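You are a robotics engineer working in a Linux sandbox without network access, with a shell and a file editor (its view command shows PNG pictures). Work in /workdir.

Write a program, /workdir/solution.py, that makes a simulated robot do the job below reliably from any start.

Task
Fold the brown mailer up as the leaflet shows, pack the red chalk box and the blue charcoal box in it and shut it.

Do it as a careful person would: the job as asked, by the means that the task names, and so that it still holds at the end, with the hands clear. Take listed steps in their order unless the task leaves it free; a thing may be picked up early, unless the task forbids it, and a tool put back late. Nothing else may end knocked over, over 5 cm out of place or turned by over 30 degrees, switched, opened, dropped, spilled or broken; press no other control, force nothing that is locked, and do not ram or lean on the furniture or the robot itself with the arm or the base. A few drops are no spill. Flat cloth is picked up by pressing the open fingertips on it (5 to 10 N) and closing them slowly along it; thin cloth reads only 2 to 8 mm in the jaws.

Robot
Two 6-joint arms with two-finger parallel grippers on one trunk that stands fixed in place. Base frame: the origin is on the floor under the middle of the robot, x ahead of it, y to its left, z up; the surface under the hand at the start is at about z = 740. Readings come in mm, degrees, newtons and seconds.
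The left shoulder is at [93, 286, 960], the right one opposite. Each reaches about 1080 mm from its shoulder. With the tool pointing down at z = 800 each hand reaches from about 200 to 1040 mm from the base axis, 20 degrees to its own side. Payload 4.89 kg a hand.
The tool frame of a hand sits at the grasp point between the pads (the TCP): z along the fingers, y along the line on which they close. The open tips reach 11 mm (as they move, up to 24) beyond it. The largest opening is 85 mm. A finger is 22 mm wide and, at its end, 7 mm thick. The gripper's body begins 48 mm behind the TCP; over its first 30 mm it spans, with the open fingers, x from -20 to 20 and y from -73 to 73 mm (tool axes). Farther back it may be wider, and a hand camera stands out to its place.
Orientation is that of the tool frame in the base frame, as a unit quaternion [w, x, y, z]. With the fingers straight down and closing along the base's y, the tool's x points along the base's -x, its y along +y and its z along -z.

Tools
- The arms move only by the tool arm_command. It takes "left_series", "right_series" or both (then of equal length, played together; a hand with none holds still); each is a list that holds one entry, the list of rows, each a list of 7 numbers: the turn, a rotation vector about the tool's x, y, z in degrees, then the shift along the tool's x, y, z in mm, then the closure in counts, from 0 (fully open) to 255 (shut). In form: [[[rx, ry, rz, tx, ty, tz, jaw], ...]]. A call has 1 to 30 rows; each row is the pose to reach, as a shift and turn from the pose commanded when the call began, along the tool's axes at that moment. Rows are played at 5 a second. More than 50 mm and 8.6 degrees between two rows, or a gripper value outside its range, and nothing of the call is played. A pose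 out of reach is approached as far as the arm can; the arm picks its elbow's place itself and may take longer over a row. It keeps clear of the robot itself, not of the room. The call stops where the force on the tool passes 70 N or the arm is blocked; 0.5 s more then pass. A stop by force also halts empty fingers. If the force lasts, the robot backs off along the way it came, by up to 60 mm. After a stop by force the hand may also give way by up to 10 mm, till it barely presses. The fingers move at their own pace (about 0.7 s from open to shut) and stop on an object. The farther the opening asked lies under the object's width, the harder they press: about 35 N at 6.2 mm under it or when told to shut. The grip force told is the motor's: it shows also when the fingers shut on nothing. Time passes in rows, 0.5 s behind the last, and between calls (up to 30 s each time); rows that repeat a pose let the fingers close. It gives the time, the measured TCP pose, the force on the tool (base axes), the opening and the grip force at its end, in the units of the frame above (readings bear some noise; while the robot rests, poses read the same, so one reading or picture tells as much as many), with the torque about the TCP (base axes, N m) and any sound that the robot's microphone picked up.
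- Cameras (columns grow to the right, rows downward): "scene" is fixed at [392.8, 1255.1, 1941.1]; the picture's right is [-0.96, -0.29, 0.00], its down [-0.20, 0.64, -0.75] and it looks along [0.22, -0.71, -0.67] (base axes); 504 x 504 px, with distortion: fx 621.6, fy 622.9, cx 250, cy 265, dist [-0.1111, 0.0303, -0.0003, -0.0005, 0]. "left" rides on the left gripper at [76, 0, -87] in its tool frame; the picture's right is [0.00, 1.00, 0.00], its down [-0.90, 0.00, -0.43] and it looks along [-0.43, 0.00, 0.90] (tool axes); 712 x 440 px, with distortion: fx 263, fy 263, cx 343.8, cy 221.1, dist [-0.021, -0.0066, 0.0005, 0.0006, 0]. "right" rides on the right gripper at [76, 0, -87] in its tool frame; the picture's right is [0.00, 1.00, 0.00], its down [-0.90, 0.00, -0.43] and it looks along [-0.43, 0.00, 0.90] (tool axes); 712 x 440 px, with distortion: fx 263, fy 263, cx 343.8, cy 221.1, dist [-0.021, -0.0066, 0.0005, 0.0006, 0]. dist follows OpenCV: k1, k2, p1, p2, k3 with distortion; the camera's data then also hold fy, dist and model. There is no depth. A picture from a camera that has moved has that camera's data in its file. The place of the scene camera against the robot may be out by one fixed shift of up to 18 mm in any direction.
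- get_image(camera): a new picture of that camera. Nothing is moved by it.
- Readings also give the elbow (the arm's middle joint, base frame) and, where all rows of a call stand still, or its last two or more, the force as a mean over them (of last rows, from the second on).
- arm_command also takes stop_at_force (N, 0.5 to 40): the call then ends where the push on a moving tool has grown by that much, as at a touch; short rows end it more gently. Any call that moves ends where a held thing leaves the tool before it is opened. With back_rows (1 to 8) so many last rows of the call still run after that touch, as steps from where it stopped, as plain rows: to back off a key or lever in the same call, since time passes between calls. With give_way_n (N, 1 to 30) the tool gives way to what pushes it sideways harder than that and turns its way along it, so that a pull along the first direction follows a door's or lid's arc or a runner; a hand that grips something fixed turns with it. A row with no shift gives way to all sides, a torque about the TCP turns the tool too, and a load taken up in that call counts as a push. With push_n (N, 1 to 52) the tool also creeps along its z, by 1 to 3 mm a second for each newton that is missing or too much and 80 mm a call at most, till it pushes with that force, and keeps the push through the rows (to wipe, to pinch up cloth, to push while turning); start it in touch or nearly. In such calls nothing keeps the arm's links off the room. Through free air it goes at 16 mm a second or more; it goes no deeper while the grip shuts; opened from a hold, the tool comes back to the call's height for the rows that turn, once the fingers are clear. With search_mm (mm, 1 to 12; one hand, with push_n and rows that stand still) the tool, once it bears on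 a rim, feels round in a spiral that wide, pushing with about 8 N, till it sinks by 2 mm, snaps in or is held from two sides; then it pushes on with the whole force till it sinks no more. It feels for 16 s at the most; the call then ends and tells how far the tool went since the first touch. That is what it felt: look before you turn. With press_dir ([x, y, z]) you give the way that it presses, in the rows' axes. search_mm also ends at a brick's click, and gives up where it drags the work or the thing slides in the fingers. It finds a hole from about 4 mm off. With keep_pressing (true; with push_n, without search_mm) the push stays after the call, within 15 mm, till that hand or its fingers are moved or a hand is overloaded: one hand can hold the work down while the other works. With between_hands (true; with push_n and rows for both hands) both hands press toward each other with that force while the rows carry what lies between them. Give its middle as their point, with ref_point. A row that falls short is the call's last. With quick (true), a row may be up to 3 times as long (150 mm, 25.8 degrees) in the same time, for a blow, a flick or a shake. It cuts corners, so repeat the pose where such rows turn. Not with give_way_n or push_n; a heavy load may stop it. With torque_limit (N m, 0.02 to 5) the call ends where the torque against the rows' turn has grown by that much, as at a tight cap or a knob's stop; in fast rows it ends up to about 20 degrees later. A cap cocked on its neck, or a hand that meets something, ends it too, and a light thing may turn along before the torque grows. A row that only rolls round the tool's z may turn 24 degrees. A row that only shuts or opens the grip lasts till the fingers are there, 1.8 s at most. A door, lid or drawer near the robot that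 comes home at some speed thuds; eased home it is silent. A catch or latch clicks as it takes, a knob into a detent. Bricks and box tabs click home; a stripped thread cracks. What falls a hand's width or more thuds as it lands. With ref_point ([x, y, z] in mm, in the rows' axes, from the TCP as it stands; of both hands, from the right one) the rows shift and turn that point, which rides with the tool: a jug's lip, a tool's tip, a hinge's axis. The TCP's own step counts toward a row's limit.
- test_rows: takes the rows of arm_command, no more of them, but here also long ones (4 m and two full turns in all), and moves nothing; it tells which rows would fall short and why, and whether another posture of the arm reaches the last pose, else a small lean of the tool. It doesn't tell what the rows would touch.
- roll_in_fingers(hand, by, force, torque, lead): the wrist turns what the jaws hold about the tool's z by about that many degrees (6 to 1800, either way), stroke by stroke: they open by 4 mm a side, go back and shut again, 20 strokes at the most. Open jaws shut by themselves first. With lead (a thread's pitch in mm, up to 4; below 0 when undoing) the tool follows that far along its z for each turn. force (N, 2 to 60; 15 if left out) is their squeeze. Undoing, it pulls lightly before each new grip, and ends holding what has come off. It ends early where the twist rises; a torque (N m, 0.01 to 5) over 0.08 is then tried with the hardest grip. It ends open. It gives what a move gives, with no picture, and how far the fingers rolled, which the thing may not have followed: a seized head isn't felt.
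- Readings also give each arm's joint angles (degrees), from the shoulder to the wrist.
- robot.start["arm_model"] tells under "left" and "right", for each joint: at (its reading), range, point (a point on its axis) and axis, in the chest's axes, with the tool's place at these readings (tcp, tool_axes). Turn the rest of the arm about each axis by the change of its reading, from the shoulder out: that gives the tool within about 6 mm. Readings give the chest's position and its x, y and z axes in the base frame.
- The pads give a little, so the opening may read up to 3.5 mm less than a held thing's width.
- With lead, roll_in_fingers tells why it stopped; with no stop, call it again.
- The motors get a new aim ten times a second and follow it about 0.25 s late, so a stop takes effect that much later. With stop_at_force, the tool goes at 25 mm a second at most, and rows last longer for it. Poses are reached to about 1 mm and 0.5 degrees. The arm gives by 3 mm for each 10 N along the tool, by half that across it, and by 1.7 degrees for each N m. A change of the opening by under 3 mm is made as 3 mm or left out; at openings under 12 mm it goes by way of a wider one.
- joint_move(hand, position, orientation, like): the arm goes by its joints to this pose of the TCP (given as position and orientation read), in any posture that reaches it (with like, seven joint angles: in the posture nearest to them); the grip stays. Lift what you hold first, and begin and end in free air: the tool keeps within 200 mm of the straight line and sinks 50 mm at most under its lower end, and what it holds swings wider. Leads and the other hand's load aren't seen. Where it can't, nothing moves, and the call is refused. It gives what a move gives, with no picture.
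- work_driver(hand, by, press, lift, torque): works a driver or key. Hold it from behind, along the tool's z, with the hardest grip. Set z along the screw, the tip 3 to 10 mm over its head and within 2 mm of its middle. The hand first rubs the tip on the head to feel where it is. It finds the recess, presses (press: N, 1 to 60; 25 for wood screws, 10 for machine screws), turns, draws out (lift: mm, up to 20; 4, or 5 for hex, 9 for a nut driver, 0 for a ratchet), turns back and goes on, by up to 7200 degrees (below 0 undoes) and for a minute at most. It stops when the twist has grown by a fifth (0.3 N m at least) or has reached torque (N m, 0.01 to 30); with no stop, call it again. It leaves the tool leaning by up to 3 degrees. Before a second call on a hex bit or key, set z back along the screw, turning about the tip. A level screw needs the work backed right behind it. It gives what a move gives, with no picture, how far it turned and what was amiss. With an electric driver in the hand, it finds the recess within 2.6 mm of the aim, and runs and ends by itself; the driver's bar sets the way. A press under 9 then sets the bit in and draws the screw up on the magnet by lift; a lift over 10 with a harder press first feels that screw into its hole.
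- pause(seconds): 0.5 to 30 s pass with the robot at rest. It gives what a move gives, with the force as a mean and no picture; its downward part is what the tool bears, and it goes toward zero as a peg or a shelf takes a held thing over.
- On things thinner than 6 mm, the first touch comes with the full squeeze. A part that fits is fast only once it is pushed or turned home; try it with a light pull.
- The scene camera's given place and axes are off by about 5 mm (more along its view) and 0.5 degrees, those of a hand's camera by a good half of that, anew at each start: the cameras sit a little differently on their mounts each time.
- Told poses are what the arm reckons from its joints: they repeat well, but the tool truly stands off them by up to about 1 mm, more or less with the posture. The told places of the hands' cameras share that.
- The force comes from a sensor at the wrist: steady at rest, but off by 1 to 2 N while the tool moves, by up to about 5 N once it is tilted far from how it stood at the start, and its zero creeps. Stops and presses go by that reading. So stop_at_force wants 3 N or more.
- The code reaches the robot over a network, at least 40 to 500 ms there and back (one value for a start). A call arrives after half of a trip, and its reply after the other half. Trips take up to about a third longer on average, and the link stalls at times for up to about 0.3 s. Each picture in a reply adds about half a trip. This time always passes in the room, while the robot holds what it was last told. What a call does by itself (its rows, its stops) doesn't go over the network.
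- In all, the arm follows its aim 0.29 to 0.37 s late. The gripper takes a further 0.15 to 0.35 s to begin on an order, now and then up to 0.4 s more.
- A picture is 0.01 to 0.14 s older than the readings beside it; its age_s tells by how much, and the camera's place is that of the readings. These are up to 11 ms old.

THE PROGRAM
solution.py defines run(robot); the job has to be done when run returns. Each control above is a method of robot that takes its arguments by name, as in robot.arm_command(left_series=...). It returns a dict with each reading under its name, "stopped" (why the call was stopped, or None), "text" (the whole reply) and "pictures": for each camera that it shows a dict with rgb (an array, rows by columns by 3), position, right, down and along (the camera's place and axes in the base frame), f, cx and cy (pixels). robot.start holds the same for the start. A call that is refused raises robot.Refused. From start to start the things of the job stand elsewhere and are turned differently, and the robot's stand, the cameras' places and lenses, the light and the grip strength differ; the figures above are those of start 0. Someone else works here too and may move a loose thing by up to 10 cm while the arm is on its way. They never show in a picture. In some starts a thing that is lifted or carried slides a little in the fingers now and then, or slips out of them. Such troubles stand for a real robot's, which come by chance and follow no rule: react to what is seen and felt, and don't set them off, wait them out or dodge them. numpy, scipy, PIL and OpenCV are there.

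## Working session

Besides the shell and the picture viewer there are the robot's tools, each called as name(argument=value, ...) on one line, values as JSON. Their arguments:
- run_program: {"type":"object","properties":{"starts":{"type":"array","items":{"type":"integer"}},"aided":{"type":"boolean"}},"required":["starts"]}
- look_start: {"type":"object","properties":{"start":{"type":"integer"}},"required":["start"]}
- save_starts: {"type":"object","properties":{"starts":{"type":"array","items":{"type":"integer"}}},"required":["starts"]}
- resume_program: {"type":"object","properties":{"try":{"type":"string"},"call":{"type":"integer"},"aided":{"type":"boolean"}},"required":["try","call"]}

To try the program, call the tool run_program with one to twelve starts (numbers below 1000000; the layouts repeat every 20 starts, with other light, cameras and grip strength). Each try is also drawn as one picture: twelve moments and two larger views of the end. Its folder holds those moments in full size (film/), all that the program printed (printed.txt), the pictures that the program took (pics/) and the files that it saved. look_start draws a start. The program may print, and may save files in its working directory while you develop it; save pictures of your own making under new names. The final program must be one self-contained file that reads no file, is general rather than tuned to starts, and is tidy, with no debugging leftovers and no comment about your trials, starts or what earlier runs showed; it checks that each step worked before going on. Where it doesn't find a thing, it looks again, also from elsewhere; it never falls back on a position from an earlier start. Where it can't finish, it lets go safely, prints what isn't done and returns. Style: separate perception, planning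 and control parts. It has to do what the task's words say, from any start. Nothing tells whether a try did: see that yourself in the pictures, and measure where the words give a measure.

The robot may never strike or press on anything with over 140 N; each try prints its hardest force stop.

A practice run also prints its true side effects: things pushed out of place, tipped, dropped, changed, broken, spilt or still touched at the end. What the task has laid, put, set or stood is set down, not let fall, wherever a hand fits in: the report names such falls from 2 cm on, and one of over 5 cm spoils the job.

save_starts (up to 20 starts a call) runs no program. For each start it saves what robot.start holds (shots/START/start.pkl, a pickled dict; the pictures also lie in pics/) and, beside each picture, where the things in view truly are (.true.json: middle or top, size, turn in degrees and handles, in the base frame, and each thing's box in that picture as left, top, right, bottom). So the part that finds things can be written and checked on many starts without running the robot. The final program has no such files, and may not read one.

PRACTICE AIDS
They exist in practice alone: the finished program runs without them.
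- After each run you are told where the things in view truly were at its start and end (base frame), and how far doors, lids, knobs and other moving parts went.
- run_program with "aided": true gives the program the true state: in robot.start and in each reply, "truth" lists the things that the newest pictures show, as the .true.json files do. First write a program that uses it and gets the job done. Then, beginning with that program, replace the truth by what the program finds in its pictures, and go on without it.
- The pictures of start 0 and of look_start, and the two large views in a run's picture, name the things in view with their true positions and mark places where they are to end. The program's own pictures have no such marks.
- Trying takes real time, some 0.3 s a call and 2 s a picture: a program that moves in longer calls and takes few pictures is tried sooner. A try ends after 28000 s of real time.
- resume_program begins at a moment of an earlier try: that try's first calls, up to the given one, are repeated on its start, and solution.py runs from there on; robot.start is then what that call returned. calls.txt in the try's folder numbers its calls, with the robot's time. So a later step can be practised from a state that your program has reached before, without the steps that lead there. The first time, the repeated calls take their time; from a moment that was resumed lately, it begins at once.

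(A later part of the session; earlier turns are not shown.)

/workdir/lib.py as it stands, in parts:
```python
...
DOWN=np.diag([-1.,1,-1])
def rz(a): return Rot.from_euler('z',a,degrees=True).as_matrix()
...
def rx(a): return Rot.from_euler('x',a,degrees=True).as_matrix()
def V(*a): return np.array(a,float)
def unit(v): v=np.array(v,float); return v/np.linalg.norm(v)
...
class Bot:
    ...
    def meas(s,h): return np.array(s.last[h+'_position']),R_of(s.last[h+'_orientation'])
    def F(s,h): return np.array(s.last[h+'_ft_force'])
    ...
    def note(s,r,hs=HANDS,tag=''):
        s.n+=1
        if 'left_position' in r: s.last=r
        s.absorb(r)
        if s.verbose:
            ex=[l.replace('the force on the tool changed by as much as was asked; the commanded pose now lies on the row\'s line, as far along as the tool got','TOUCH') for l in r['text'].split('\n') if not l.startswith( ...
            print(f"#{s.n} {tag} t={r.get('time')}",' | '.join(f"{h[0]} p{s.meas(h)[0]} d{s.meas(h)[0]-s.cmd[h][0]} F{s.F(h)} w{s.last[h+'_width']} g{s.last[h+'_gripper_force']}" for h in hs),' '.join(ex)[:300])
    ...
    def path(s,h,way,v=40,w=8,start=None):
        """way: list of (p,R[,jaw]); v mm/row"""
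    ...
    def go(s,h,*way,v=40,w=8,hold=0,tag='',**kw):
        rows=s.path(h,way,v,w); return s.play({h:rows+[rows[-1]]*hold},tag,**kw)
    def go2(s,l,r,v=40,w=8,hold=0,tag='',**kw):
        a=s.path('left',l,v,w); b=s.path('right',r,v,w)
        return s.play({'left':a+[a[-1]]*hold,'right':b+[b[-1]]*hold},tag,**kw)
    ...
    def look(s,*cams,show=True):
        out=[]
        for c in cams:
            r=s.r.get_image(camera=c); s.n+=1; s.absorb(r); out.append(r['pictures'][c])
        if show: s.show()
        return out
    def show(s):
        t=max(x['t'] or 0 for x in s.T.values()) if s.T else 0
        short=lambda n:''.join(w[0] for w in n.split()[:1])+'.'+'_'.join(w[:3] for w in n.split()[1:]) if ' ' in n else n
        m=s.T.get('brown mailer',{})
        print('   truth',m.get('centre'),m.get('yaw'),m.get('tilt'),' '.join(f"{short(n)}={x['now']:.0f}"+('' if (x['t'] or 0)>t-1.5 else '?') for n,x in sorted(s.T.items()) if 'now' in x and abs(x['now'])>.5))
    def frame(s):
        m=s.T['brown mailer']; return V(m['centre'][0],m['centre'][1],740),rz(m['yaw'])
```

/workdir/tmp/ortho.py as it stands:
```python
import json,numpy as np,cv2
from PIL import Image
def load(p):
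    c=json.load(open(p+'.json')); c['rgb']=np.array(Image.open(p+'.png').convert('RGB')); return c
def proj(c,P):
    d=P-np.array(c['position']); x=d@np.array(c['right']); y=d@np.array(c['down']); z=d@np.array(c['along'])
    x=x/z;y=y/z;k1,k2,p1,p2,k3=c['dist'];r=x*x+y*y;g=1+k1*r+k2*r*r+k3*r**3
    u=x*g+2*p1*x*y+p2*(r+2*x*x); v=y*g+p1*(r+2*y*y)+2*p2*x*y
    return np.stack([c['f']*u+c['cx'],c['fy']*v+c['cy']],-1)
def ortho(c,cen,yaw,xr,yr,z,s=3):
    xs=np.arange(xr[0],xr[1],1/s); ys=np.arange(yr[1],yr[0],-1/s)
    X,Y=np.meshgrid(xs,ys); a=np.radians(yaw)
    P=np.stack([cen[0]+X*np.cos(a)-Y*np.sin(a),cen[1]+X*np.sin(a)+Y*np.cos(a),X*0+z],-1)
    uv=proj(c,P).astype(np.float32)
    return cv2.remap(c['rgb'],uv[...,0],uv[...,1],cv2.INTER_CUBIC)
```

resume_program(try="004_start9", call=6, aided=true)

```text
start 9: the program ran to its end; ended at 36 s after 17 calls; force stops 0; side effects: order mailer is still touched; picture: runs/005_start9/film.png
truly, at the start (base frame, mm): brown mailer middle [739.0, 25.0, 741.0], turned -99.0 degrees; red chalk box middle [809.0, -238.0, 748.0], turned -54.0 degrees; brown mailer inside top [743.0, 24.0, 743.0], turned -99.0 degrees; blue charcoal box middle [843.0, 353.0, 748.0], turned 155.0 degrees; brown mailer right inner wall middle [710.0, -154.0, 741.0], turned to -0.0 degrees (shut 90.0, open 0.0); brown mailer right front ear middle [644.0, -69.0, 741.0], turned to -0.0 degrees (shut 90.0, open 0.0); brown mailer right wall top middle [715.0, -123.0, 741.0], turned to -0.0 degrees (shut 90.0, open 0.0); brown mailer left front ear middle [677.0, 143.0, 741.0], turned to -0.0 degrees (shut 90.0, open 0.0); brown mailer left inner wall middle [767.0, 204.0, 741.0], turned to -0.0 degrees (shut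 90.0, open 0.0); brown mailer right outer wall middle [720.0, -91.0, 741.0], turned to -0.0 degrees (shut 90.0, open 0.0); brown mailer left wall top middle [762.0, 173.0, 741.0], turned to -0.0 degrees (shut 90.0, open 0.0); brown mailer left outer wall middle [757.0, 141.0, 741.0], turned to -0.0 degrees (shut 90.0, open 0.0); brown mailer right back ear middle [800.0, -94.0, 741.0], turned to 0.0 degrees (shut 90.0, open 0.0); brown mailer front wall middle [659.0, 37.0, 741.0], turned to 0.0 degrees (shut 90.0, open 0.0); brown mailer left back ear middle [833.0, 118.0, 741.0], turned to 0.0 degrees (shut 90.0, open 0.0)
truly, at the end (base frame, mm): brown mailer middle [764.0, 9.0, 741.0], turned -94.0 degrees; red chalk box middle [813.0, -242.0, 748.0], turned -56.0 degrees; brown mailer inside top [768.0, 8.0, 743.0], turned -94.0 degrees; blue charcoal box middle [843.0, 353.0, 748.0], turned 155.0 degrees; brown mailer left outer wall middle [772.0, 126.0, 742.0], turned to 0.0 degrees (shut 90.0, open 0.0); brown mailer left back ear middle [851.0, 110.0, 742.0], turned to 0.1 degrees (shut 90.0, open 0.0); brown mailer back wall middle [845.0, 3.0, 741.0], turned to 0.0 degrees (shut 90.0, open 0.0); brown mailer front wall middle [684.0, 14.0, 742.0], turned to 0.0 degrees (shut 90.0, open 0.0); brown mailer right front ear middle [678.0, -93.0, 742.0], turned to 0.1 degrees (shut 90.0, open 0.0); brown mailer left wall top middle [775.0, 158.0, 742.0], turned to -0.0 degrees (shut 90.0, open 0.0); brown mailer left front ear middle [693.0, 121.0, 742.0], turned to 0.0 degrees (shut 90.0, open 0.0); brown mailer left inner wall middle [777.0, 189.0, 742.0], turned to -0.0 degrees (shut 90.0, open 0.0); brown mailer right outer wall middle [756.0, -109.0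, 742.0], turned to 0.0 degrees (shut 90.0, open 0.0); brown mailer left lid wing middle [930.0, 96.0, 742.0], turned to 0.0 degrees (shut 90.0, open 0.0); brown mailer right wall top middle [754.0, -141.0, 742.0], turned to 0.0 degrees (shut 90.0, open 0.0); brown mailer lid middle [924.0, -2.0, 741.0], turned to -0.0 degrees (shut 90.0, open 0.0)
truly, parts that move: brown mailer right inner wall turns from 90 (shut) to 0 (open) degrees: -0 at the start, -0 to -0 on the way, 0 at the end; brown mailer right front ear turns from 90 (shut) to 0 (open) degrees: -0 at the start, -0 to 0.1 on the way, 0.1 at the end; brown mailer right wall top turns from 90 (shut) to 0 (open) degrees: -0 at the start, -0 to -0 on the way, 0 at the end; brown mailer left front ear turns from 90 (shut) to 0 (open) degrees: -0 at the start, -0 to -0 on the way, 0 at the end; brown mailer left inner wall turns from 90 (shut) to 0 (open) degrees: -0 at the start, -0 to -0 on the way, -0 at the end; brown mailer right outer wall turns from 90 (shut) to 0 (open) degrees: -0 at the start, -0 to -0 on the way, 0 at the end; brown mailer left wall top turns from 90 (shut) to 0 (open) degrees: -0 at the start, -0 to -0 on the way, -0 at the end; brown mailer left outer wall turns from 90 (shut) to 0 (open) degrees: -0 at the start, -0 to -0 on the way, 0 at the end
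#1  t=11.9 r p[769.    0.2 897.8] d[-0.1  0.  -0.2] F[ 0.7 -0.2 -0.4] w85.2 g0.1 
#2  t=15.8 l p[785.6  61.1 772.7] d[-0.1 -0.   0.3] F[ 0.3 -0.5  0.7] w0.0 g26.0 | r p[634.6 -31.9 859.5] d[ 0.8  0.2 -0.5] F[ 1.1 -0.6 -0.1] w0.0 g28.5 
#3  t=18.4 l p[785.5  61.3 767.9] d[-0.2  0.2 -4.5] F[-3.1 -0.6 14.5] w0.0 g24.8 
#4  t=20.6 r p[634.1 -32.3 764. ] d[ 0.3 -0.2 -0.4] F[ 0.1 -0.7  0.8] w0.0 g28.4 
#5  t=23.1 r p[640.1 -32.9 764.7] d[-4.7 -0.   0.3] F[-0.2  0.3 -0.4] w0.0 g28.3 stopped in row 9 (right hand): TOUCH
#6  t=24.3 l p[786.   61.6 768.1] d[0.  1.2 3.8] F[-1.4 -0.4 13.8] w0.0 g25.1 | r p[639.7 -33.  763.8] d[-0.4 -0.1 -0.9] F[0.1 0.2 0.2] w0.0 g28.0 
contact [  50.4 -119.7   24.7]
#7  t=25.8 r p[640.9 -32.5 764.1] d[-0.2  0.1 -0.3] F[0.8 0.  0.1] w0.0 g28.1 
#8  t=27.9 r p[642.  -32.2 773.2] d[ 0.   0.5 -1. ] F[ 0.  -0.5 -0.5] w0.0 g27.8 
   truth [764.0, 9.0, 741.0] -94.0 0 
#10  t=30.3 r p[648.4 -32.7 792.1] d[-0.2  0.4 -0.4] F[ 0.  -0.6 -0.3] w0.0 g28.3 
   truth [764.0, 9.0, 741.0] -94.0 0 
#12  t=32.7 r p[661.3 -33.2 806.6] d[ 0.2  0.8 -0.8] F[ 0.2 -0.5 -0.7] w0.0 g27.9 
   truth [764.0, 9.0, 741.0] -94.0 0 
#14  t=35.1 r p[678.1 -34.2 816.3] d[ 0.1  1.  -0.9] F[ 0.1 -0.5 -0.6] w0.0 g28.1 
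   truth [764.0, 9.0, 741.0] -94.0 0 
   truth [764.0, 9.0, 741.0] -94.0 0
```

```bash
cd /workdir; cat > solution.py <<'EOF'
import sys; sys.path.insert(0,'/workdir')
from lib import *
def run(robot):
    b=Bot(robot)
    c,M=V(764,9,740),rz(-94)
    RR=M@rz(90)@DOWN
    W=lambda *a:c+M@V(*a)
    p=b.cmd['right'][0]
    d=list(RR.T@M@V(0,1,0))
    b.go('right',(p,RR),hold=6,push_n=6,press_dir=d)
    q=M.T@(b.meas('right')[0]-c); print('contact',q)
    for dz in (2,3,5,10,10):
        p=b.cmd['right'][0]
        b.go('right',(p+V(0,0,dz),RR),v=1,hold=3,push_n=6,press_dir=d)
        print(M.T@(b.meas('right')[0]-c))
        b.look('right')
        if b.T['front wall']['now']<1 and dz>2: break
    b.look('left','scene')
EOF
```

```text
(no output)
```

resume_program(try="005_start9", call=12, aided=true)

```text
start 9: the program ran to its end; ended at 42 s after 13 calls; force stops 0; side effects: order mailer is still touched; picture: runs/006_start9/film.png
truly, at the start (base frame, mm): brown mailer middle [739.0, 25.0, 741.0], turned -99.0 degrees; red chalk box middle [809.0, -238.0, 748.0], turned -54.0 degrees; brown mailer inside top [743.0, 24.0, 743.0], turned -99.0 degrees; blue charcoal box middle [843.0, 353.0, 748.0], turned 155.0 degrees; brown mailer right inner wall middle [710.0, -154.0, 741.0], turned to -0.0 degrees (shut 90.0, open 0.0); brown mailer right front ear middle [644.0, -69.0, 741.0], turned to -0.0 degrees (shut 90.0, open 0.0); brown mailer right wall top middle [715.0, -123.0, 741.0], turned to -0.0 degrees (shut 90.0, open 0.0); brown mailer left front ear middle [677.0, 143.0, 741.0], turned to -0.0 degrees (shut 90.0, open 0.0); brown mailer left inner wall middle [767.0, 204.0, 741.0], turned to -0.0 degrees (shut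 90.0, open 0.0); brown mailer right outer wall middle [720.0, -91.0, 741.0], turned to -0.0 degrees (shut 90.0, open 0.0); brown mailer left wall top middle [762.0, 173.0, 741.0], turned to -0.0 degrees (shut 90.0, open 0.0); brown mailer left outer wall middle [757.0, 141.0, 741.0], turned to -0.0 degrees (shut 90.0, open 0.0); brown mailer right back ear middle [800.0, -94.0, 741.0], turned to 0.0 degrees (shut 90.0, open 0.0); brown mailer front wall middle [659.0, 37.0, 741.0], turned to 0.0 degrees (shut 90.0, open 0.0); brown mailer left back ear middle [833.0, 118.0, 741.0], turned to 0.0 degrees (shut 90.0, open 0.0)
truly, at the end (base frame, mm): brown mailer middle [768.0, 8.0, 741.0], turned -92.0 degrees; red chalk box middle [817.0, -246.0, 748.0], turned -60.0 degrees; brown mailer inside top [772.0, 8.0, 743.0], turned -92.0 degrees; blue charcoal box middle [843.0, 353.0, 748.0], turned 155.0 degrees; brown mailer left outer wall middle [772.0, 126.0, 742.0], turned to 0.0 degrees (shut 90.0, open 0.0); brown mailer front wall middle [688.0, 11.0, 742.0], turned to 1.3 degrees (shut 90.0, open 0.0); brown mailer right front ear middle [685.0, -97.0, 742.0], turned to 0.1 degrees (shut 90.0, open 0.0); brown mailer left back ear middle [850.0, 113.0, 742.0], turned to 0.1 degrees (shut 90.0, open 0.0); brown mailer back wall middle [849.0, 6.0, 741.0], turned to 0.0 degrees (shut 90.0, open 0.0); brown mailer left wall top middle [773.0, 158.0, 742.0], turned to -0.0 degrees (shut 90.0, open 0.0); brown mailer right outer wall middle [764.0, -109.0, 742.0], turned to 0.1 degrees (shut 90.0, open 0.0); brown mailer left front ear middle [692.0, 118.0, 742.0], turned to 0.0 degrees (shut 90.0, open 0.0); brown mailer right wall top middle [763.0, -142.0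, 742.0], turned to 0.1 degrees (shut 90.0, open 0.0); brown mailer left inner wall middle [774.0, 189.0, 742.0], turned to -0.0 degrees (shut 90.0, open 0.0); brown mailer left lid wing middle [931.0, 101.0, 742.0], turned to 0.0 degrees (shut 90.0, open 0.0); brown mailer lid middle [927.0, 3.0, 741.0], turned to -0.0 degrees (shut 90.0, open 0.0)
truly, parts that move: brown mailer right inner wall turns from 90 (shut) to 0 (open) degrees: -0 at the start, -0 to 0.1 on the way, 0.1 at the end; brown mailer right front ear turns from 90 (shut) to 0 (open) degrees: -0 at the start, -0 to 0.1 on the way, 0.1 at the end; brown mailer right wall top turns from 90 (shut) to 0 (open) degrees: -0 at the start, -0 to 0.1 on the way, 0.1 at the end; brown mailer left front ear turns from 90 (shut) to 0 (open) degrees: -0 at the start, -0 to -0 on the way, 0 at the end; brown mailer left inner wall turns from 90 (shut) to 0 (open) degrees: -0 at the start, -0 to -0 on the way, -0 at the end; brown mailer right outer wall turns from 90 (shut) to 0 (open) degrees: -0 at the start, -0 to 0.1 on the way, 0.1 at the end; brown mailer left wall top turns from 90 (shut) to 0 (open) degrees: -0 at the start, -0 to -0 on the way, -0 at the end; brown mailer left outer wall turns from 90 (shut) to 0 (open) degrees: -0 at the start, -0 to -0 on the way, 0 at the end
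#1  t=26.6 r p[643.3 -33.  764.1] d[3.7 0.1 0.3] F[-4.8 -1.2  0.7] w0.0 g24.5 
contact [  50.3 -117.5   24.1]
#2  t=28.5 r p[645.4 -33.7 765.6] d[ 1.4 -0.9 -0.3] F[-5.1 -1.4 -0.5] w0.0 g24.6 
[  50.9 -115.3   25.6]
   truth [767.0, 8.0, 741.0] -92.0 0 f.wal=1?
#4  t=30.9 r p[648.  -33.7 768.9] d[ 1.8 -0.2  0.1] F[ 0.5 -0.2 -0.4] w0.0 g28.4 
[  50.7 -112.7   28.9]
   truth [768.0, 8.0, 741.0] -92.0 0 f.wal=1?
#6  t=33.7 r p[662.8 -34.3 774.1] d[14.8 -0.6  0.2] F[-0.5  0.   0. ] w0.0 g28.0 
[ 50.3 -97.9  34.1]
   truth [768.0, 8.0, 741.0] -92.0 0 f.wal=1?
#8  t=37.6 r p[685.4 -35.5 784.4] d[22.6 -1.2  0.3] F[ 0.7 -0.2 -0.4] w0.0 g28.3 
[ 49.9 -75.3  44.4]
   truth [768.0, 8.0, 741.0] -92.0 0 f.wal=1?
#10  t=41.4 r p[707.9 -37.  794.7] d[22.5 -1.5  0.3] F[ 0.2 -0.3 -0.3] w0.0 g27.9 
[ 49.8 -52.8  54.7]
   truth [768.0, 8.0, 741.0] -92.0 0 f.wal=1?
   truth [768.0, 8.0, 741.0] -92.0 0 f.wal=1
```

```bash
cd /workdir; cat > solution.py <<'EOF'
import sys; sys.path.insert(0,'/workdir')
from lib import *
def run(robot):
    b=Bot(robot)
    b.go('right',(b.cmd['right'][0],None))
    c,M=V(763,9,740),rz(-94)
    RL=rx(-35)@rz(-90)@DOWN
    W=lambda *a:c+M@V(*a)
    pl=W(22,25,9)-RL@V(0,0,23.7)
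    RR=M@rz(90)@DOWN
    b.go2([(pl+V(0,0,100),RL,255),(pl+V(0,0,4),RL)],[(W(25,-126,120),RR,255)])
    b.go('left',(pl+V(0,0,4),RL),hold=8,push_n=25,press_dir=list(RL.T@V(0,0,-1)),keep_pressing=True)
    b.go('right',(W(25,-126,30),RR),(W(25,-123,24.4),RR),hold=2)
    d=list(RR.T@M@V(0,1,0))
    b.go('right',(W(25,-123,24.4),RR),hold=8,push_n=6,press_dir=d)
    q=M.T@(b.meas('right')[0]-c); print('contact',q)
    for dz in (2,3,5,10,10):
        p=b.meas('right')[0]
        b.go('right',(b.cmd['right'][0]+V(0,0,dz),RR),v=1,hold=1,push_n=6,press_dir=d)
        print(M.T@(b.meas('right')[0]-c), b.F('left'))
        b.look('right'); print(b.T['front wall']['now'],b.T['front wall']['t'])
        if abs(b.F('right')[0])<2: break
    b.look('left','scene')
EOF
```

```text
(no output)
```

resume_program(try="004_start9", call=6, aided=true)

```text
start 9: the program ran to its end; ended at 30 s after 13 calls; force stops 0; side effects: order mailer is still touched; picture: runs/007_start9/film.png
truly, at the start (base frame, mm): brown mailer middle [739.0, 25.0, 741.0], turned -99.0 degrees; red chalk box middle [809.0, -238.0, 748.0], turned -54.0 degrees; brown mailer inside top [743.0, 24.0, 743.0], turned -99.0 degrees; blue charcoal box middle [843.0, 353.0, 748.0], turned 155.0 degrees; brown mailer right inner wall middle [710.0, -154.0, 741.0], turned to -0.0 degrees (shut 90.0, open 0.0); brown mailer right front ear middle [644.0, -69.0, 741.0], turned to -0.0 degrees (shut 90.0, open 0.0); brown mailer right wall top middle [715.0, -123.0, 741.0], turned to -0.0 degrees (shut 90.0, open 0.0); brown mailer left front ear middle [677.0, 143.0, 741.0], turned to -0.0 degrees (shut 90.0, open 0.0); brown mailer left inner wall middle [767.0, 204.0, 741.0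], turned to -0.0 degrees (shut 90.0, open 0.0); brown mailer right outer wall middle [720.0, -91.0, 741.0], turned to -0.0 degrees (shut 90.0, open 0.0); brown mailer left wall top middle [762.0, 173.0, 741.0], turned to -0.0 degrees (shut 90.0, open 0.0); brown mailer left outer wall middle [757.0, 141.0, 741.0], turned to -0.0 degrees (shut 90.0, open 0.0); brown mailer right back ear middle [800.0, -94.0, 741.0], turned to 0.0 degrees (shut 90.0, open 0.0); brown mailer front wall middle [659.0, 37.0, 741.0], turned to 0.0 degrees (shut 90.0, open 0.0); brown mailer left back ear middle [833.0, 118.0, 741.0], turned to 0.0 degrees (shut 90.0, open 0.0)
truly, at the end (base frame, mm): brown mailer middle [765.0, 8.0, 741.0], turned -94.0 degrees; red chalk box middle [813.0, -242.0, 748.0], turned -56.0 degrees; brown mailer inside top [769.0, 8.0, 743.0], turned -94.0 degrees; blue charcoal box middle [843.0, 353.0, 748.0], turned 155.0 degrees; brown mailer front wall middle [685.0, 14.0, 742.0], turned to 0.7 degrees (shut 90.0, open 0.0); brown mailer back wall middle [845.0, 3.0, 742.0], turned to 0.0 degrees (shut 90.0, open 0.0); brown mailer right front ear middle [678.0, -93.0, 742.0], turned to 0.1 degrees (shut 90.0, open 0.0); brown mailer right outer wall middle [756.0, -109.0, 742.0], turned to 0.0 degrees (shut 90.0, open 0.0); brown mailer right back ear middle [836.0, -104.0, 742.0], turned to 0.1 degrees (shut 90.0, open 0.0); brown mailer left outer wall middle [773.0, 126.0, 742.0], turned to 0.0 degrees (shut 90.0, open 0.0); brown mailer left back ear middle [851.0, 110.0, 742.0], turned to 0.1 degrees (shut 90.0, open 0.0); brown mailer lid middle [924.0, -3.0, 742.0], turned to -0.0 degrees (shut 90.0, open 0.0); brown mailer left front ear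 middle [694.0, 121.0, 742.0], turned to 0.0 degrees (shut 90.0, open 0.0); brown mailer right wall top middle [754.0, -141.0, 742.0], turned to 0.1 degrees (shut 90.0, open 0.0); brown mailer left wall top middle [775.0, 158.0, 742.0], turned to -0.0 degrees (shut 90.0, open 0.0); brown mailer right lid wing middle [917.0, -101.0, 742.0], turned to 0.0 degrees (shut 90.0, open 0.0)
truly, parts that move: brown mailer right inner wall turns from 90 (shut) to 0 (open) degrees: -0 at the start, -0 to -0 on the way, 0 at the end; brown mailer right front ear turns from 90 (shut) to 0 (open) degrees: -0 at the start, -0 to 0.1 on the way, 0.1 at the end; brown mailer right wall top turns from 90 (shut) to 0 (open) degrees: -0 at the start, -0 to 0.1 on the way, 0.1 at the end; brown mailer left front ear turns from 90 (shut) to 0 (open) degrees: -0 at the start, -0 to -0 on the way, 0 at the end; brown mailer left inner wall turns from 90 (shut) to 0 (open) degrees: -0 at the start, -0 to -0 on the way, -0 at the end; brown mailer right outer wall turns from 90 (shut) to 0 (open) degrees: -0 at the start, -0 to -0 on the way, 0 at the end; brown mailer left wall top turns from 90 (shut) to 0 (open) degrees: -0 at the start, -0 to -0 on the way, -0 at the end; brown mailer left outer wall turns from 90 (shut) to 0 (open) degrees: -0 at the start, -0 to -0 on the way, 0 at the end
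#1  t=11.9 r p[769.2   0.1 897.9] d[-0.1  0.  -0.2] F[ 0.7 -0.2 -0.4] w85.2 g0.0 
#2  t=15.8 l p[786.6  -1.5 772.8] d[ 0.2 -0.4  0.4] F[ 0.2 -0.6  0.6] w0.0 g26.2 | r p[635.6  -7.  859.2] d[ 0.   0.1 -0.8] F[ 1.1 -0.2  0. ] w0.0 g27.7 
#3  t=18.4 l p[786.3  -1.3 767.9] d[-0.1 -0.2 -4.5] F[-6.3  0.7 25.4] w0.0 g25.0 
#4  t=20.6 r p[638.1  -7.4 764.5] d[-0.5 -0.   0.1] F[ 0.1 -0.7  0.8] w0.0 g28.5 
#5  t=23.3 r p[642.7  -7.3 764. ] d[ 4.1  0.1 -0.4] F[-5.4  1.1 -0.2] w0.0 g25.2 
contact [  24.7 -118.9   24. ]
#6  t=24.8 r p[643.   -7.4 765.1] d[-0.5  0.1 -1. ] F[-6.6  0.1 -0.8] w0.0 g24.7 
[  24.7 -118.6   25.1] [-2.9  0.8 24.7]
   truth [765.0, 8.0, 741.0] -94.0 0 f.wal=2?
1.5 None
#8  t=26.8 r p[643.   -7.6 767.9] d[-1.  -0.2 -0.4] F[-6.9 -0.3 -1.9] w0.0 g25.1 
[  24.9 -118.5   27.9] [-2.6  0.5 24.4]
   truth [765.0, 8.0, 741.0] -94.0 0 f.wal=4?
4.2 None
#10  t=29.2 r p[646.3  -8.  774. ] d[ 2.3 -0.4  0.5] F[ 0.1  0.1 -0.2] w0.0 g27.9 
[  25.1 -115.2   34. ] [-2.6  0.5 24.7]
   truth [765.0, 8.0, 741.0] -94.0 0 f.wal=1?
0.7 None
   truth [765.0, 8.0, 741.0] -94.0 0 f.wal=1?
```

```bash
cd /workdir; sed -i 's/s.T\[x\[.name.\].replace(.brown mailer .,..)\]=dict(x,t=r.get(.time.))/s.T[x["name"].replace("brown mailer ","")]=dict(x,t=s.n)/; s/>t-1.5 else/>t-3 else/' lib.py; grep -n "dict(x" lib.py; cat > solution.py <<'EOF'
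import sys; sys.path.insert(0,'/workdir')
from lib import *
def run(robot):
    b=Bot(robot)
    c,M=V(763,9,740),rz(-94)
    RL=rx(-35)@rz(-90)@DOWN
    W=lambda *a:c+M@V(*a)
    RR=M@rz(90)@DOWN
    b.go('left',(b.meas('left')[0],RL),hold=8,push_n=40,press_dir=list(RL.T@V(0,0,-1)),keep_pressing=True)
    b.go('right',(W(25,-126,30),RR),(W(25,-123,24.0),RR),hold=2)
    d=list(RR.T@M@V(0,1,0))
    b.go('right',(W(25,-123,24.0),RR),hold=8,push_n=15,press_dir=d)
    q=M.T@(b.meas('right')[0]-c); print('contact',q)
    for dz in (3,3,3,5,5,5,5,5):
        b.go('right',(b.cmd['right'][0]+V(0,0,dz),RR),v=1.5,hold=1,push_n=15,press_dir=d)
        print(M.T@(b.meas('right')[0]-c), b.F('left'),b.T['front wall']['now'])
        if abs(b.F('right')[0])<2: break
    b.look('left','right')
EOF
```

```text
26:            for x in t: s.T[x["name"].replace("brown mailer ","")]=dict(x,t=s.n)
```

resume_program(try="007_start9", call=8, aided=true)

```text
start 9: the program ran to its end; ended at 33 s after 10 calls; force stops 0; side effects: order mailer is still touched; picture: runs/008_start9/film.png
truly, at the start (base frame, mm): brown mailer middle [739.0, 25.0, 741.0], turned -99.0 degrees; red chalk box middle [809.0, -238.0, 748.0], turned -54.0 degrees; brown mailer inside top [743.0, 24.0, 743.0], turned -99.0 degrees; blue charcoal box middle [843.0, 353.0, 748.0], turned 155.0 degrees; brown mailer right inner wall middle [710.0, -154.0, 741.0], turned to -0.0 degrees (shut 90.0, open 0.0); brown mailer right front ear middle [644.0, -69.0, 741.0], turned to -0.0 degrees (shut 90.0, open 0.0); brown mailer right wall top middle [715.0, -123.0, 741.0], turned to -0.0 degrees (shut 90.0, open 0.0); brown mailer left front ear middle [677.0, 143.0, 741.0], turned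 to -0.0 degrees (shut 90.0, open 0.0); brown mailer left inner wall middle [767.0, 204.0, 741.0], turned to -0.0 degrees (shut 90.0, open 0.0); brown mailer right outer wall middle [720.0, -91.0, 741.0], turned to -0.0 degrees (shut 90.0, open 0.0); brown mailer left wall top middle [762.0, 173.0, 741.0], turned to -0.0 degrees (shut 90.0, open 0.0); brown mailer left outer wall middle [757.0, 141.0, 741.0], turned to -0.0 degrees (shut 90.0, open 0.0); brown mailer right back ear middle [800.0, -94.0, 741.0], turned to 0.0 degrees (shut 90.0, open 0.0); brown mailer front wall middle [659.0, 37.0, 741.0], turned to 0.0 degrees (shut 90.0, open 0.0); brown mailer left back ear middle [833.0, 118.0, 741.0], turned to 0.0 degrees (shut 90.0, open 0.0)
truly, at the end (base frame, mm): brown mailer middle [767.0, 9.0, 741.0], turned -94.0 degrees; red chalk box middle [814.0, -243.0, 748.0], turned -57.0 degrees; brown mailer inside top [771.0, 8.0, 743.0], turned -94.0 degrees; blue charcoal box middle [843.0, 353.0, 748.0], turned 155.0 degrees; brown mailer front wall middle [687.0, 14.0, 741.0], turned to -0.0 degrees (shut 90.0, open 0.0); brown mailer back wall middle [848.0, 3.0, 742.0], turned to 0.0 degrees (shut 90.0, open 0.0); brown mailer right front ear middle [681.0, -93.0, 742.0], turned to 0.1 degrees (shut 90.0, open 0.0); brown mailer right outer wall middle [759.0, -109.0, 742.0], turned to 0.1 degrees (shut 90.0, open 0.0); brown mailer right back ear middle [839.0, -104.0, 742.0], turned to 0.1 degrees (shut 90.0, open 0.0); brown mailer left outer wall middle [776.0, 126.0, 742.0], turned to 0.1 degrees (shut 90.0, open 0.0); brown mailer left back ear middle [854.0, 110.0, 742.0], turned to 0.1 degrees (shut 90.0, open 0.0); brown mailer lid middle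 [926.0, -3.0, 742.0], turned to -0.0 degrees (shut 90.0, open 0.0); brown mailer left front ear middle [696.0, 121.0, 742.0], turned to 0.0 degrees (shut 90.0, open 0.0); brown mailer right wall top middle [757.0, -141.0, 742.0], turned to 0.1 degrees (shut 90.0, open 0.0); brown mailer left wall top middle [778.0, 158.0, 742.0], turned to -0.0 degrees (shut 90.0, open 0.0); brown mailer right lid wing middle [920.0, -100.0, 742.0], turned to 0.0 degrees (shut 90.0, open 0.0)
truly, parts that move: brown mailer right inner wall turns from 90 (shut) to 0 (open) degrees: -0 at the start, -0 to -0 on the way, 0 at the end; brown mailer right front ear turns from 90 (shut) to 0 (open) degrees: -0 at the start, -0 to 0.1 on the way, 0.1 at the end; brown mailer right wall top turns from 90 (shut) to 0 (open) degrees: -0 at the start, -0 to 0.1 on the way, 0.1 at the end; brown mailer left front ear turns from 90 (shut) to 0 (open) degrees: -0 at the start, -0 to -0 on the way, 0 at the end; brown mailer left inner wall turns from 90 (shut) to 0 (open) degrees: -0 at the start, -0 to -0 on the way, -0 at the end; brown mailer right outer wall turns from 90 (shut) to 0 (open) degrees: -0 at the start, -0 to 0.1 on the way, 0.1 at the end; brown mailer left wall top turns from 90 (shut) to 0 (open) degrees: -0 at the start, -0 to -0 on the way, -0 at the end; brown mailer left outer wall turns from 90 (shut) to 0 (open) degrees: -0 at the start, -0 to 0.1 on the way, 0.1 at the end
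#1  t=18.4 l p[786.3  -0.9 767.8] d[-0.1  0.5 -5.1] F[-11.7   1.5  38.9] w0.0 g25.1 
#2  t=21.5 r p[638.8  -8.  764.4] d[ 0.2 -0.6  0.4] F[ 0.4 -0.3  0.4] w0.0 g28.0 
#3  t=24.2 r p[645.3  -7.8 763.7] d[ 6.7 -0.4 -0.3] F[-15.1  -1.4   1.8] w0.0 g24.9 
contact [  25.  -116.2   23.7]
#4  t=25.6 r p[645.3  -7.6 765.2] d[-2.3 -0.  -1. ] F[-14.5  -1.3  -0.2] w0.0 g24.9 
[  24.8 -116.3   25.2] [-0.6  1.  38.2] 1.5
#5  t=27.1 r p[645.5  -8.  767.8] d[-2.  -0.6 -0.5] F[-13.9  -1.2  -1.1] w0.0 g25.2 
[  25.2 -116.    27.8] [-0.3  0.7 37.9] 3.9
#6  t=28.6 r p[645.9  -7.8 770.5] d[-1.7  0.  -0.6] F[-13.1  -0.7  -1.1] w0.0 g24.5 
[  24.9 -115.6   30.5] [-0.2  0.8 37.9] 6.8
#7  t=30.5 r p[647.   -7.7 776. ] d[-0.9 -0.   0.2] F[-13.2  -0.9  -1.4] w0.0 g24.8 
[  24.8 -114.6   36. ] [-0.3  1.1 38.1] 12.0
#8  t=32.5 r p[653.7  -8.3 783.1] d[ 4.7 -0.7  1.7] F[ 0.1 -0.3 -0.7] w0.0 g27.8 
[  24.9 -107.8   43.1] [-0.7  1.1 38.6] -0.0
   truth [767.0, 9.0, 741.0] -94.0 0
```

```bash
cd /workdir
python3 -c "
import sys; sys.path.insert(0,'tmp')
from ortho import *
import pickle
ims=[]
for i in range(20):
    s=pickle.load(open(f'shots/{i}/start.pkl','rb'))
    a=ortho(s['pictures']['left'],(0,0),-90,(-650,0),(450,1200),740,.38); b=ortho(s['pictures']['right'],(0,0),-90,(0,650),(450,1200),740,.38)
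    m=np.ascontiguousarray(np.hstack([a,b]))
    for x in (600,700,1000): cv2.line(m,(0,int((1200-x)*.38)),(m.shape[1],int((1200-x)*.38)),(0,255,0),1)
    cv2.putText(m,str(i),(5,15),0,.5,(255,0,0),2)
    ims.append(m)
Image.fromarray(np.vstack([np.hstack(ims[r*4:r*4+4]) for r in range(5)])).save('tmp/a.png')
"
```

```text
(no output)
```

View /workdir/tmp/a.png

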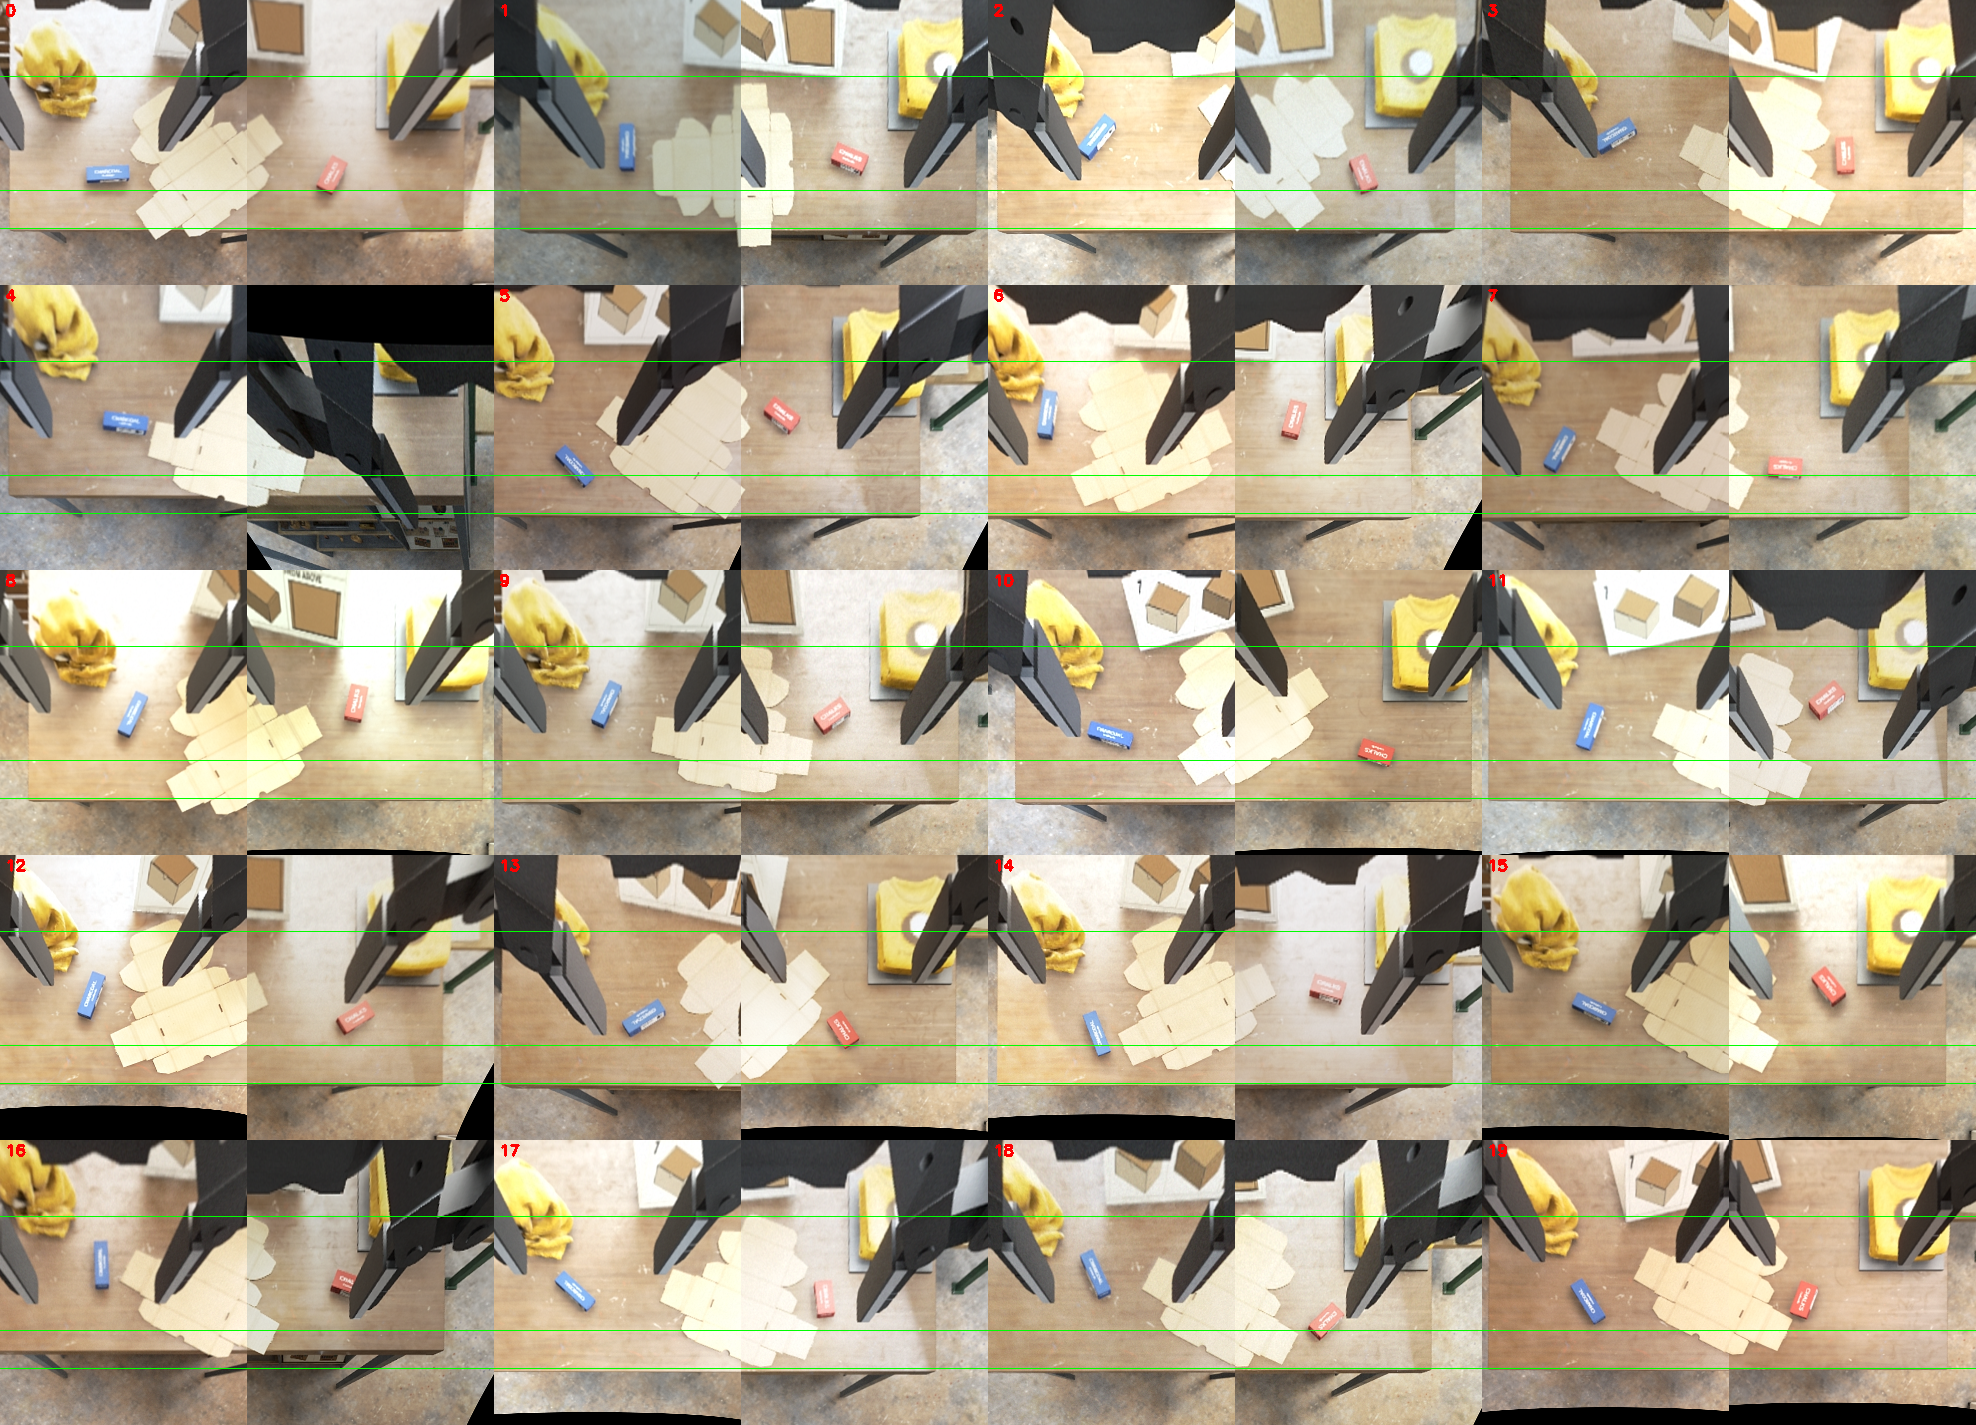

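```bash
cd /workdir
cat >> lib.py <<'EOF'
def frame_zx(z,x):
    z=unit(z); x=unit(x-z*(x@z)); return np.column_stack([x,np.cross(z,x),z])
UP=V(0,0,1)
def pusher(H,u,w,L,th,eps,k=15,half=11,tip=23.7,cam=1,t=1.5):
    """pose of shut fingers pushing a panel (hinge H, flat direction u, up w, length L) at angle th; finger elevation eps"""
    d=lambda a:u*np.cos(np.radians(a))+w*np.sin(np.radians(a))
    n=d(eps+90); out=d(th-90)*t
    if th<=eps: c=H+d(th)*L+out-d(eps)*k-n*half
    elif th<=eps+90: c=H+d(th)*(L-k)+out-n*half
    else: c=H+d(th)*(L-k-2*half)+out+n*half
    R=frame_zx(-d(eps),n*cam)
    return c+d(eps)*tip,R
def drag(b,h,c0,yaw0,c1,yaw1,R=None,f=15):
    R=rz(yaw0+90)@DOWN if R is None else R
    b.go(h,(c0+V(0,0,100),R,0),(c0+V(0,0,18),R))
    b.go(h,(c0+V(0,0,18),R),hold=6,push_n=f)
    z=b.cmd[h][0][2]
    b.go(h,(V(c1[0],c1[1],z),rz(yaw1-yaw0)@R),v=15,w=5,push_n=f)
    p=b.meas(h)[0]; b.go(h,(p+V(0,0,100),None))
def hold(b,h,tip,R,f=25,tipl=23.7,jaw=255,up=80):
    p=tip+V(0,0,10)-R@V(0,0,tipl)
    b.go(h,(p+V(0,0,up),R,jaw),(p,R))
    b.go(h,(p,R),hold=8,push_n=f,press_dir=list(R.T@V(0,0,-1)),keep_pressing=True)
EOF
cat > solution.py <<'EOF'
import sys; sys.path.insert(0,'/workdir')
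from lib import *
def run(robot):
    b=Bot(robot)
    c,M=b.frame()
    drag(b,'right',c,-99,V(635,25,740),-90)
    c,M=b.frame(); b.show()
    W=lambda *a:c+M@V(*a)
    H=W(30,-51.5,1.5); u=M@V(0,-1,0)
    P=lambda th,e=45:pusher(H,u,UP,58,th,e)
    p,R=P(-12)
    b.go('right',(p+u*30+V(0,0,100),R,255),(p+u*30,R),(p,R))
    hold(b,'left',W(10,25,3),rx(-35)@rz(-90)@DOWN,30)
    b.go('right',P(-10),hold=3)
    cur=-10; b.verbose=False
    for th in (10,20,30,45,60,45,30,15,0,30,60,90,75,60,45,30,60,90,120,100,80,60,40,80,120,150,130,110,90,70,50):
        n=int(np.ceil(abs(th-cur)/8))
        b.go('right',*[P(t,45 if t<100 else 45+(t-100)*.6) for t in np.linspace(cur,th,n+1)[1:]],hold=3); cur=th
        a=b.T['front wall']['now']; F=b.F('right'); nrm=u*np.cos(np.radians(a+90))+UP*np.sin(np.radians(a+90))
        print(th,a,F,'Fn %.1f'%-(F@nrm),b.T['brown mailer']['centre'],b.T['brown mailer']['tilt'],b.last['stopped'] or '')
    for i in range(3):
        b.note(robot.pause(seconds=10)); print(b.T['front wall']['now'])
    b.look('right','scene')
EOF
```

```text
(no output)
```

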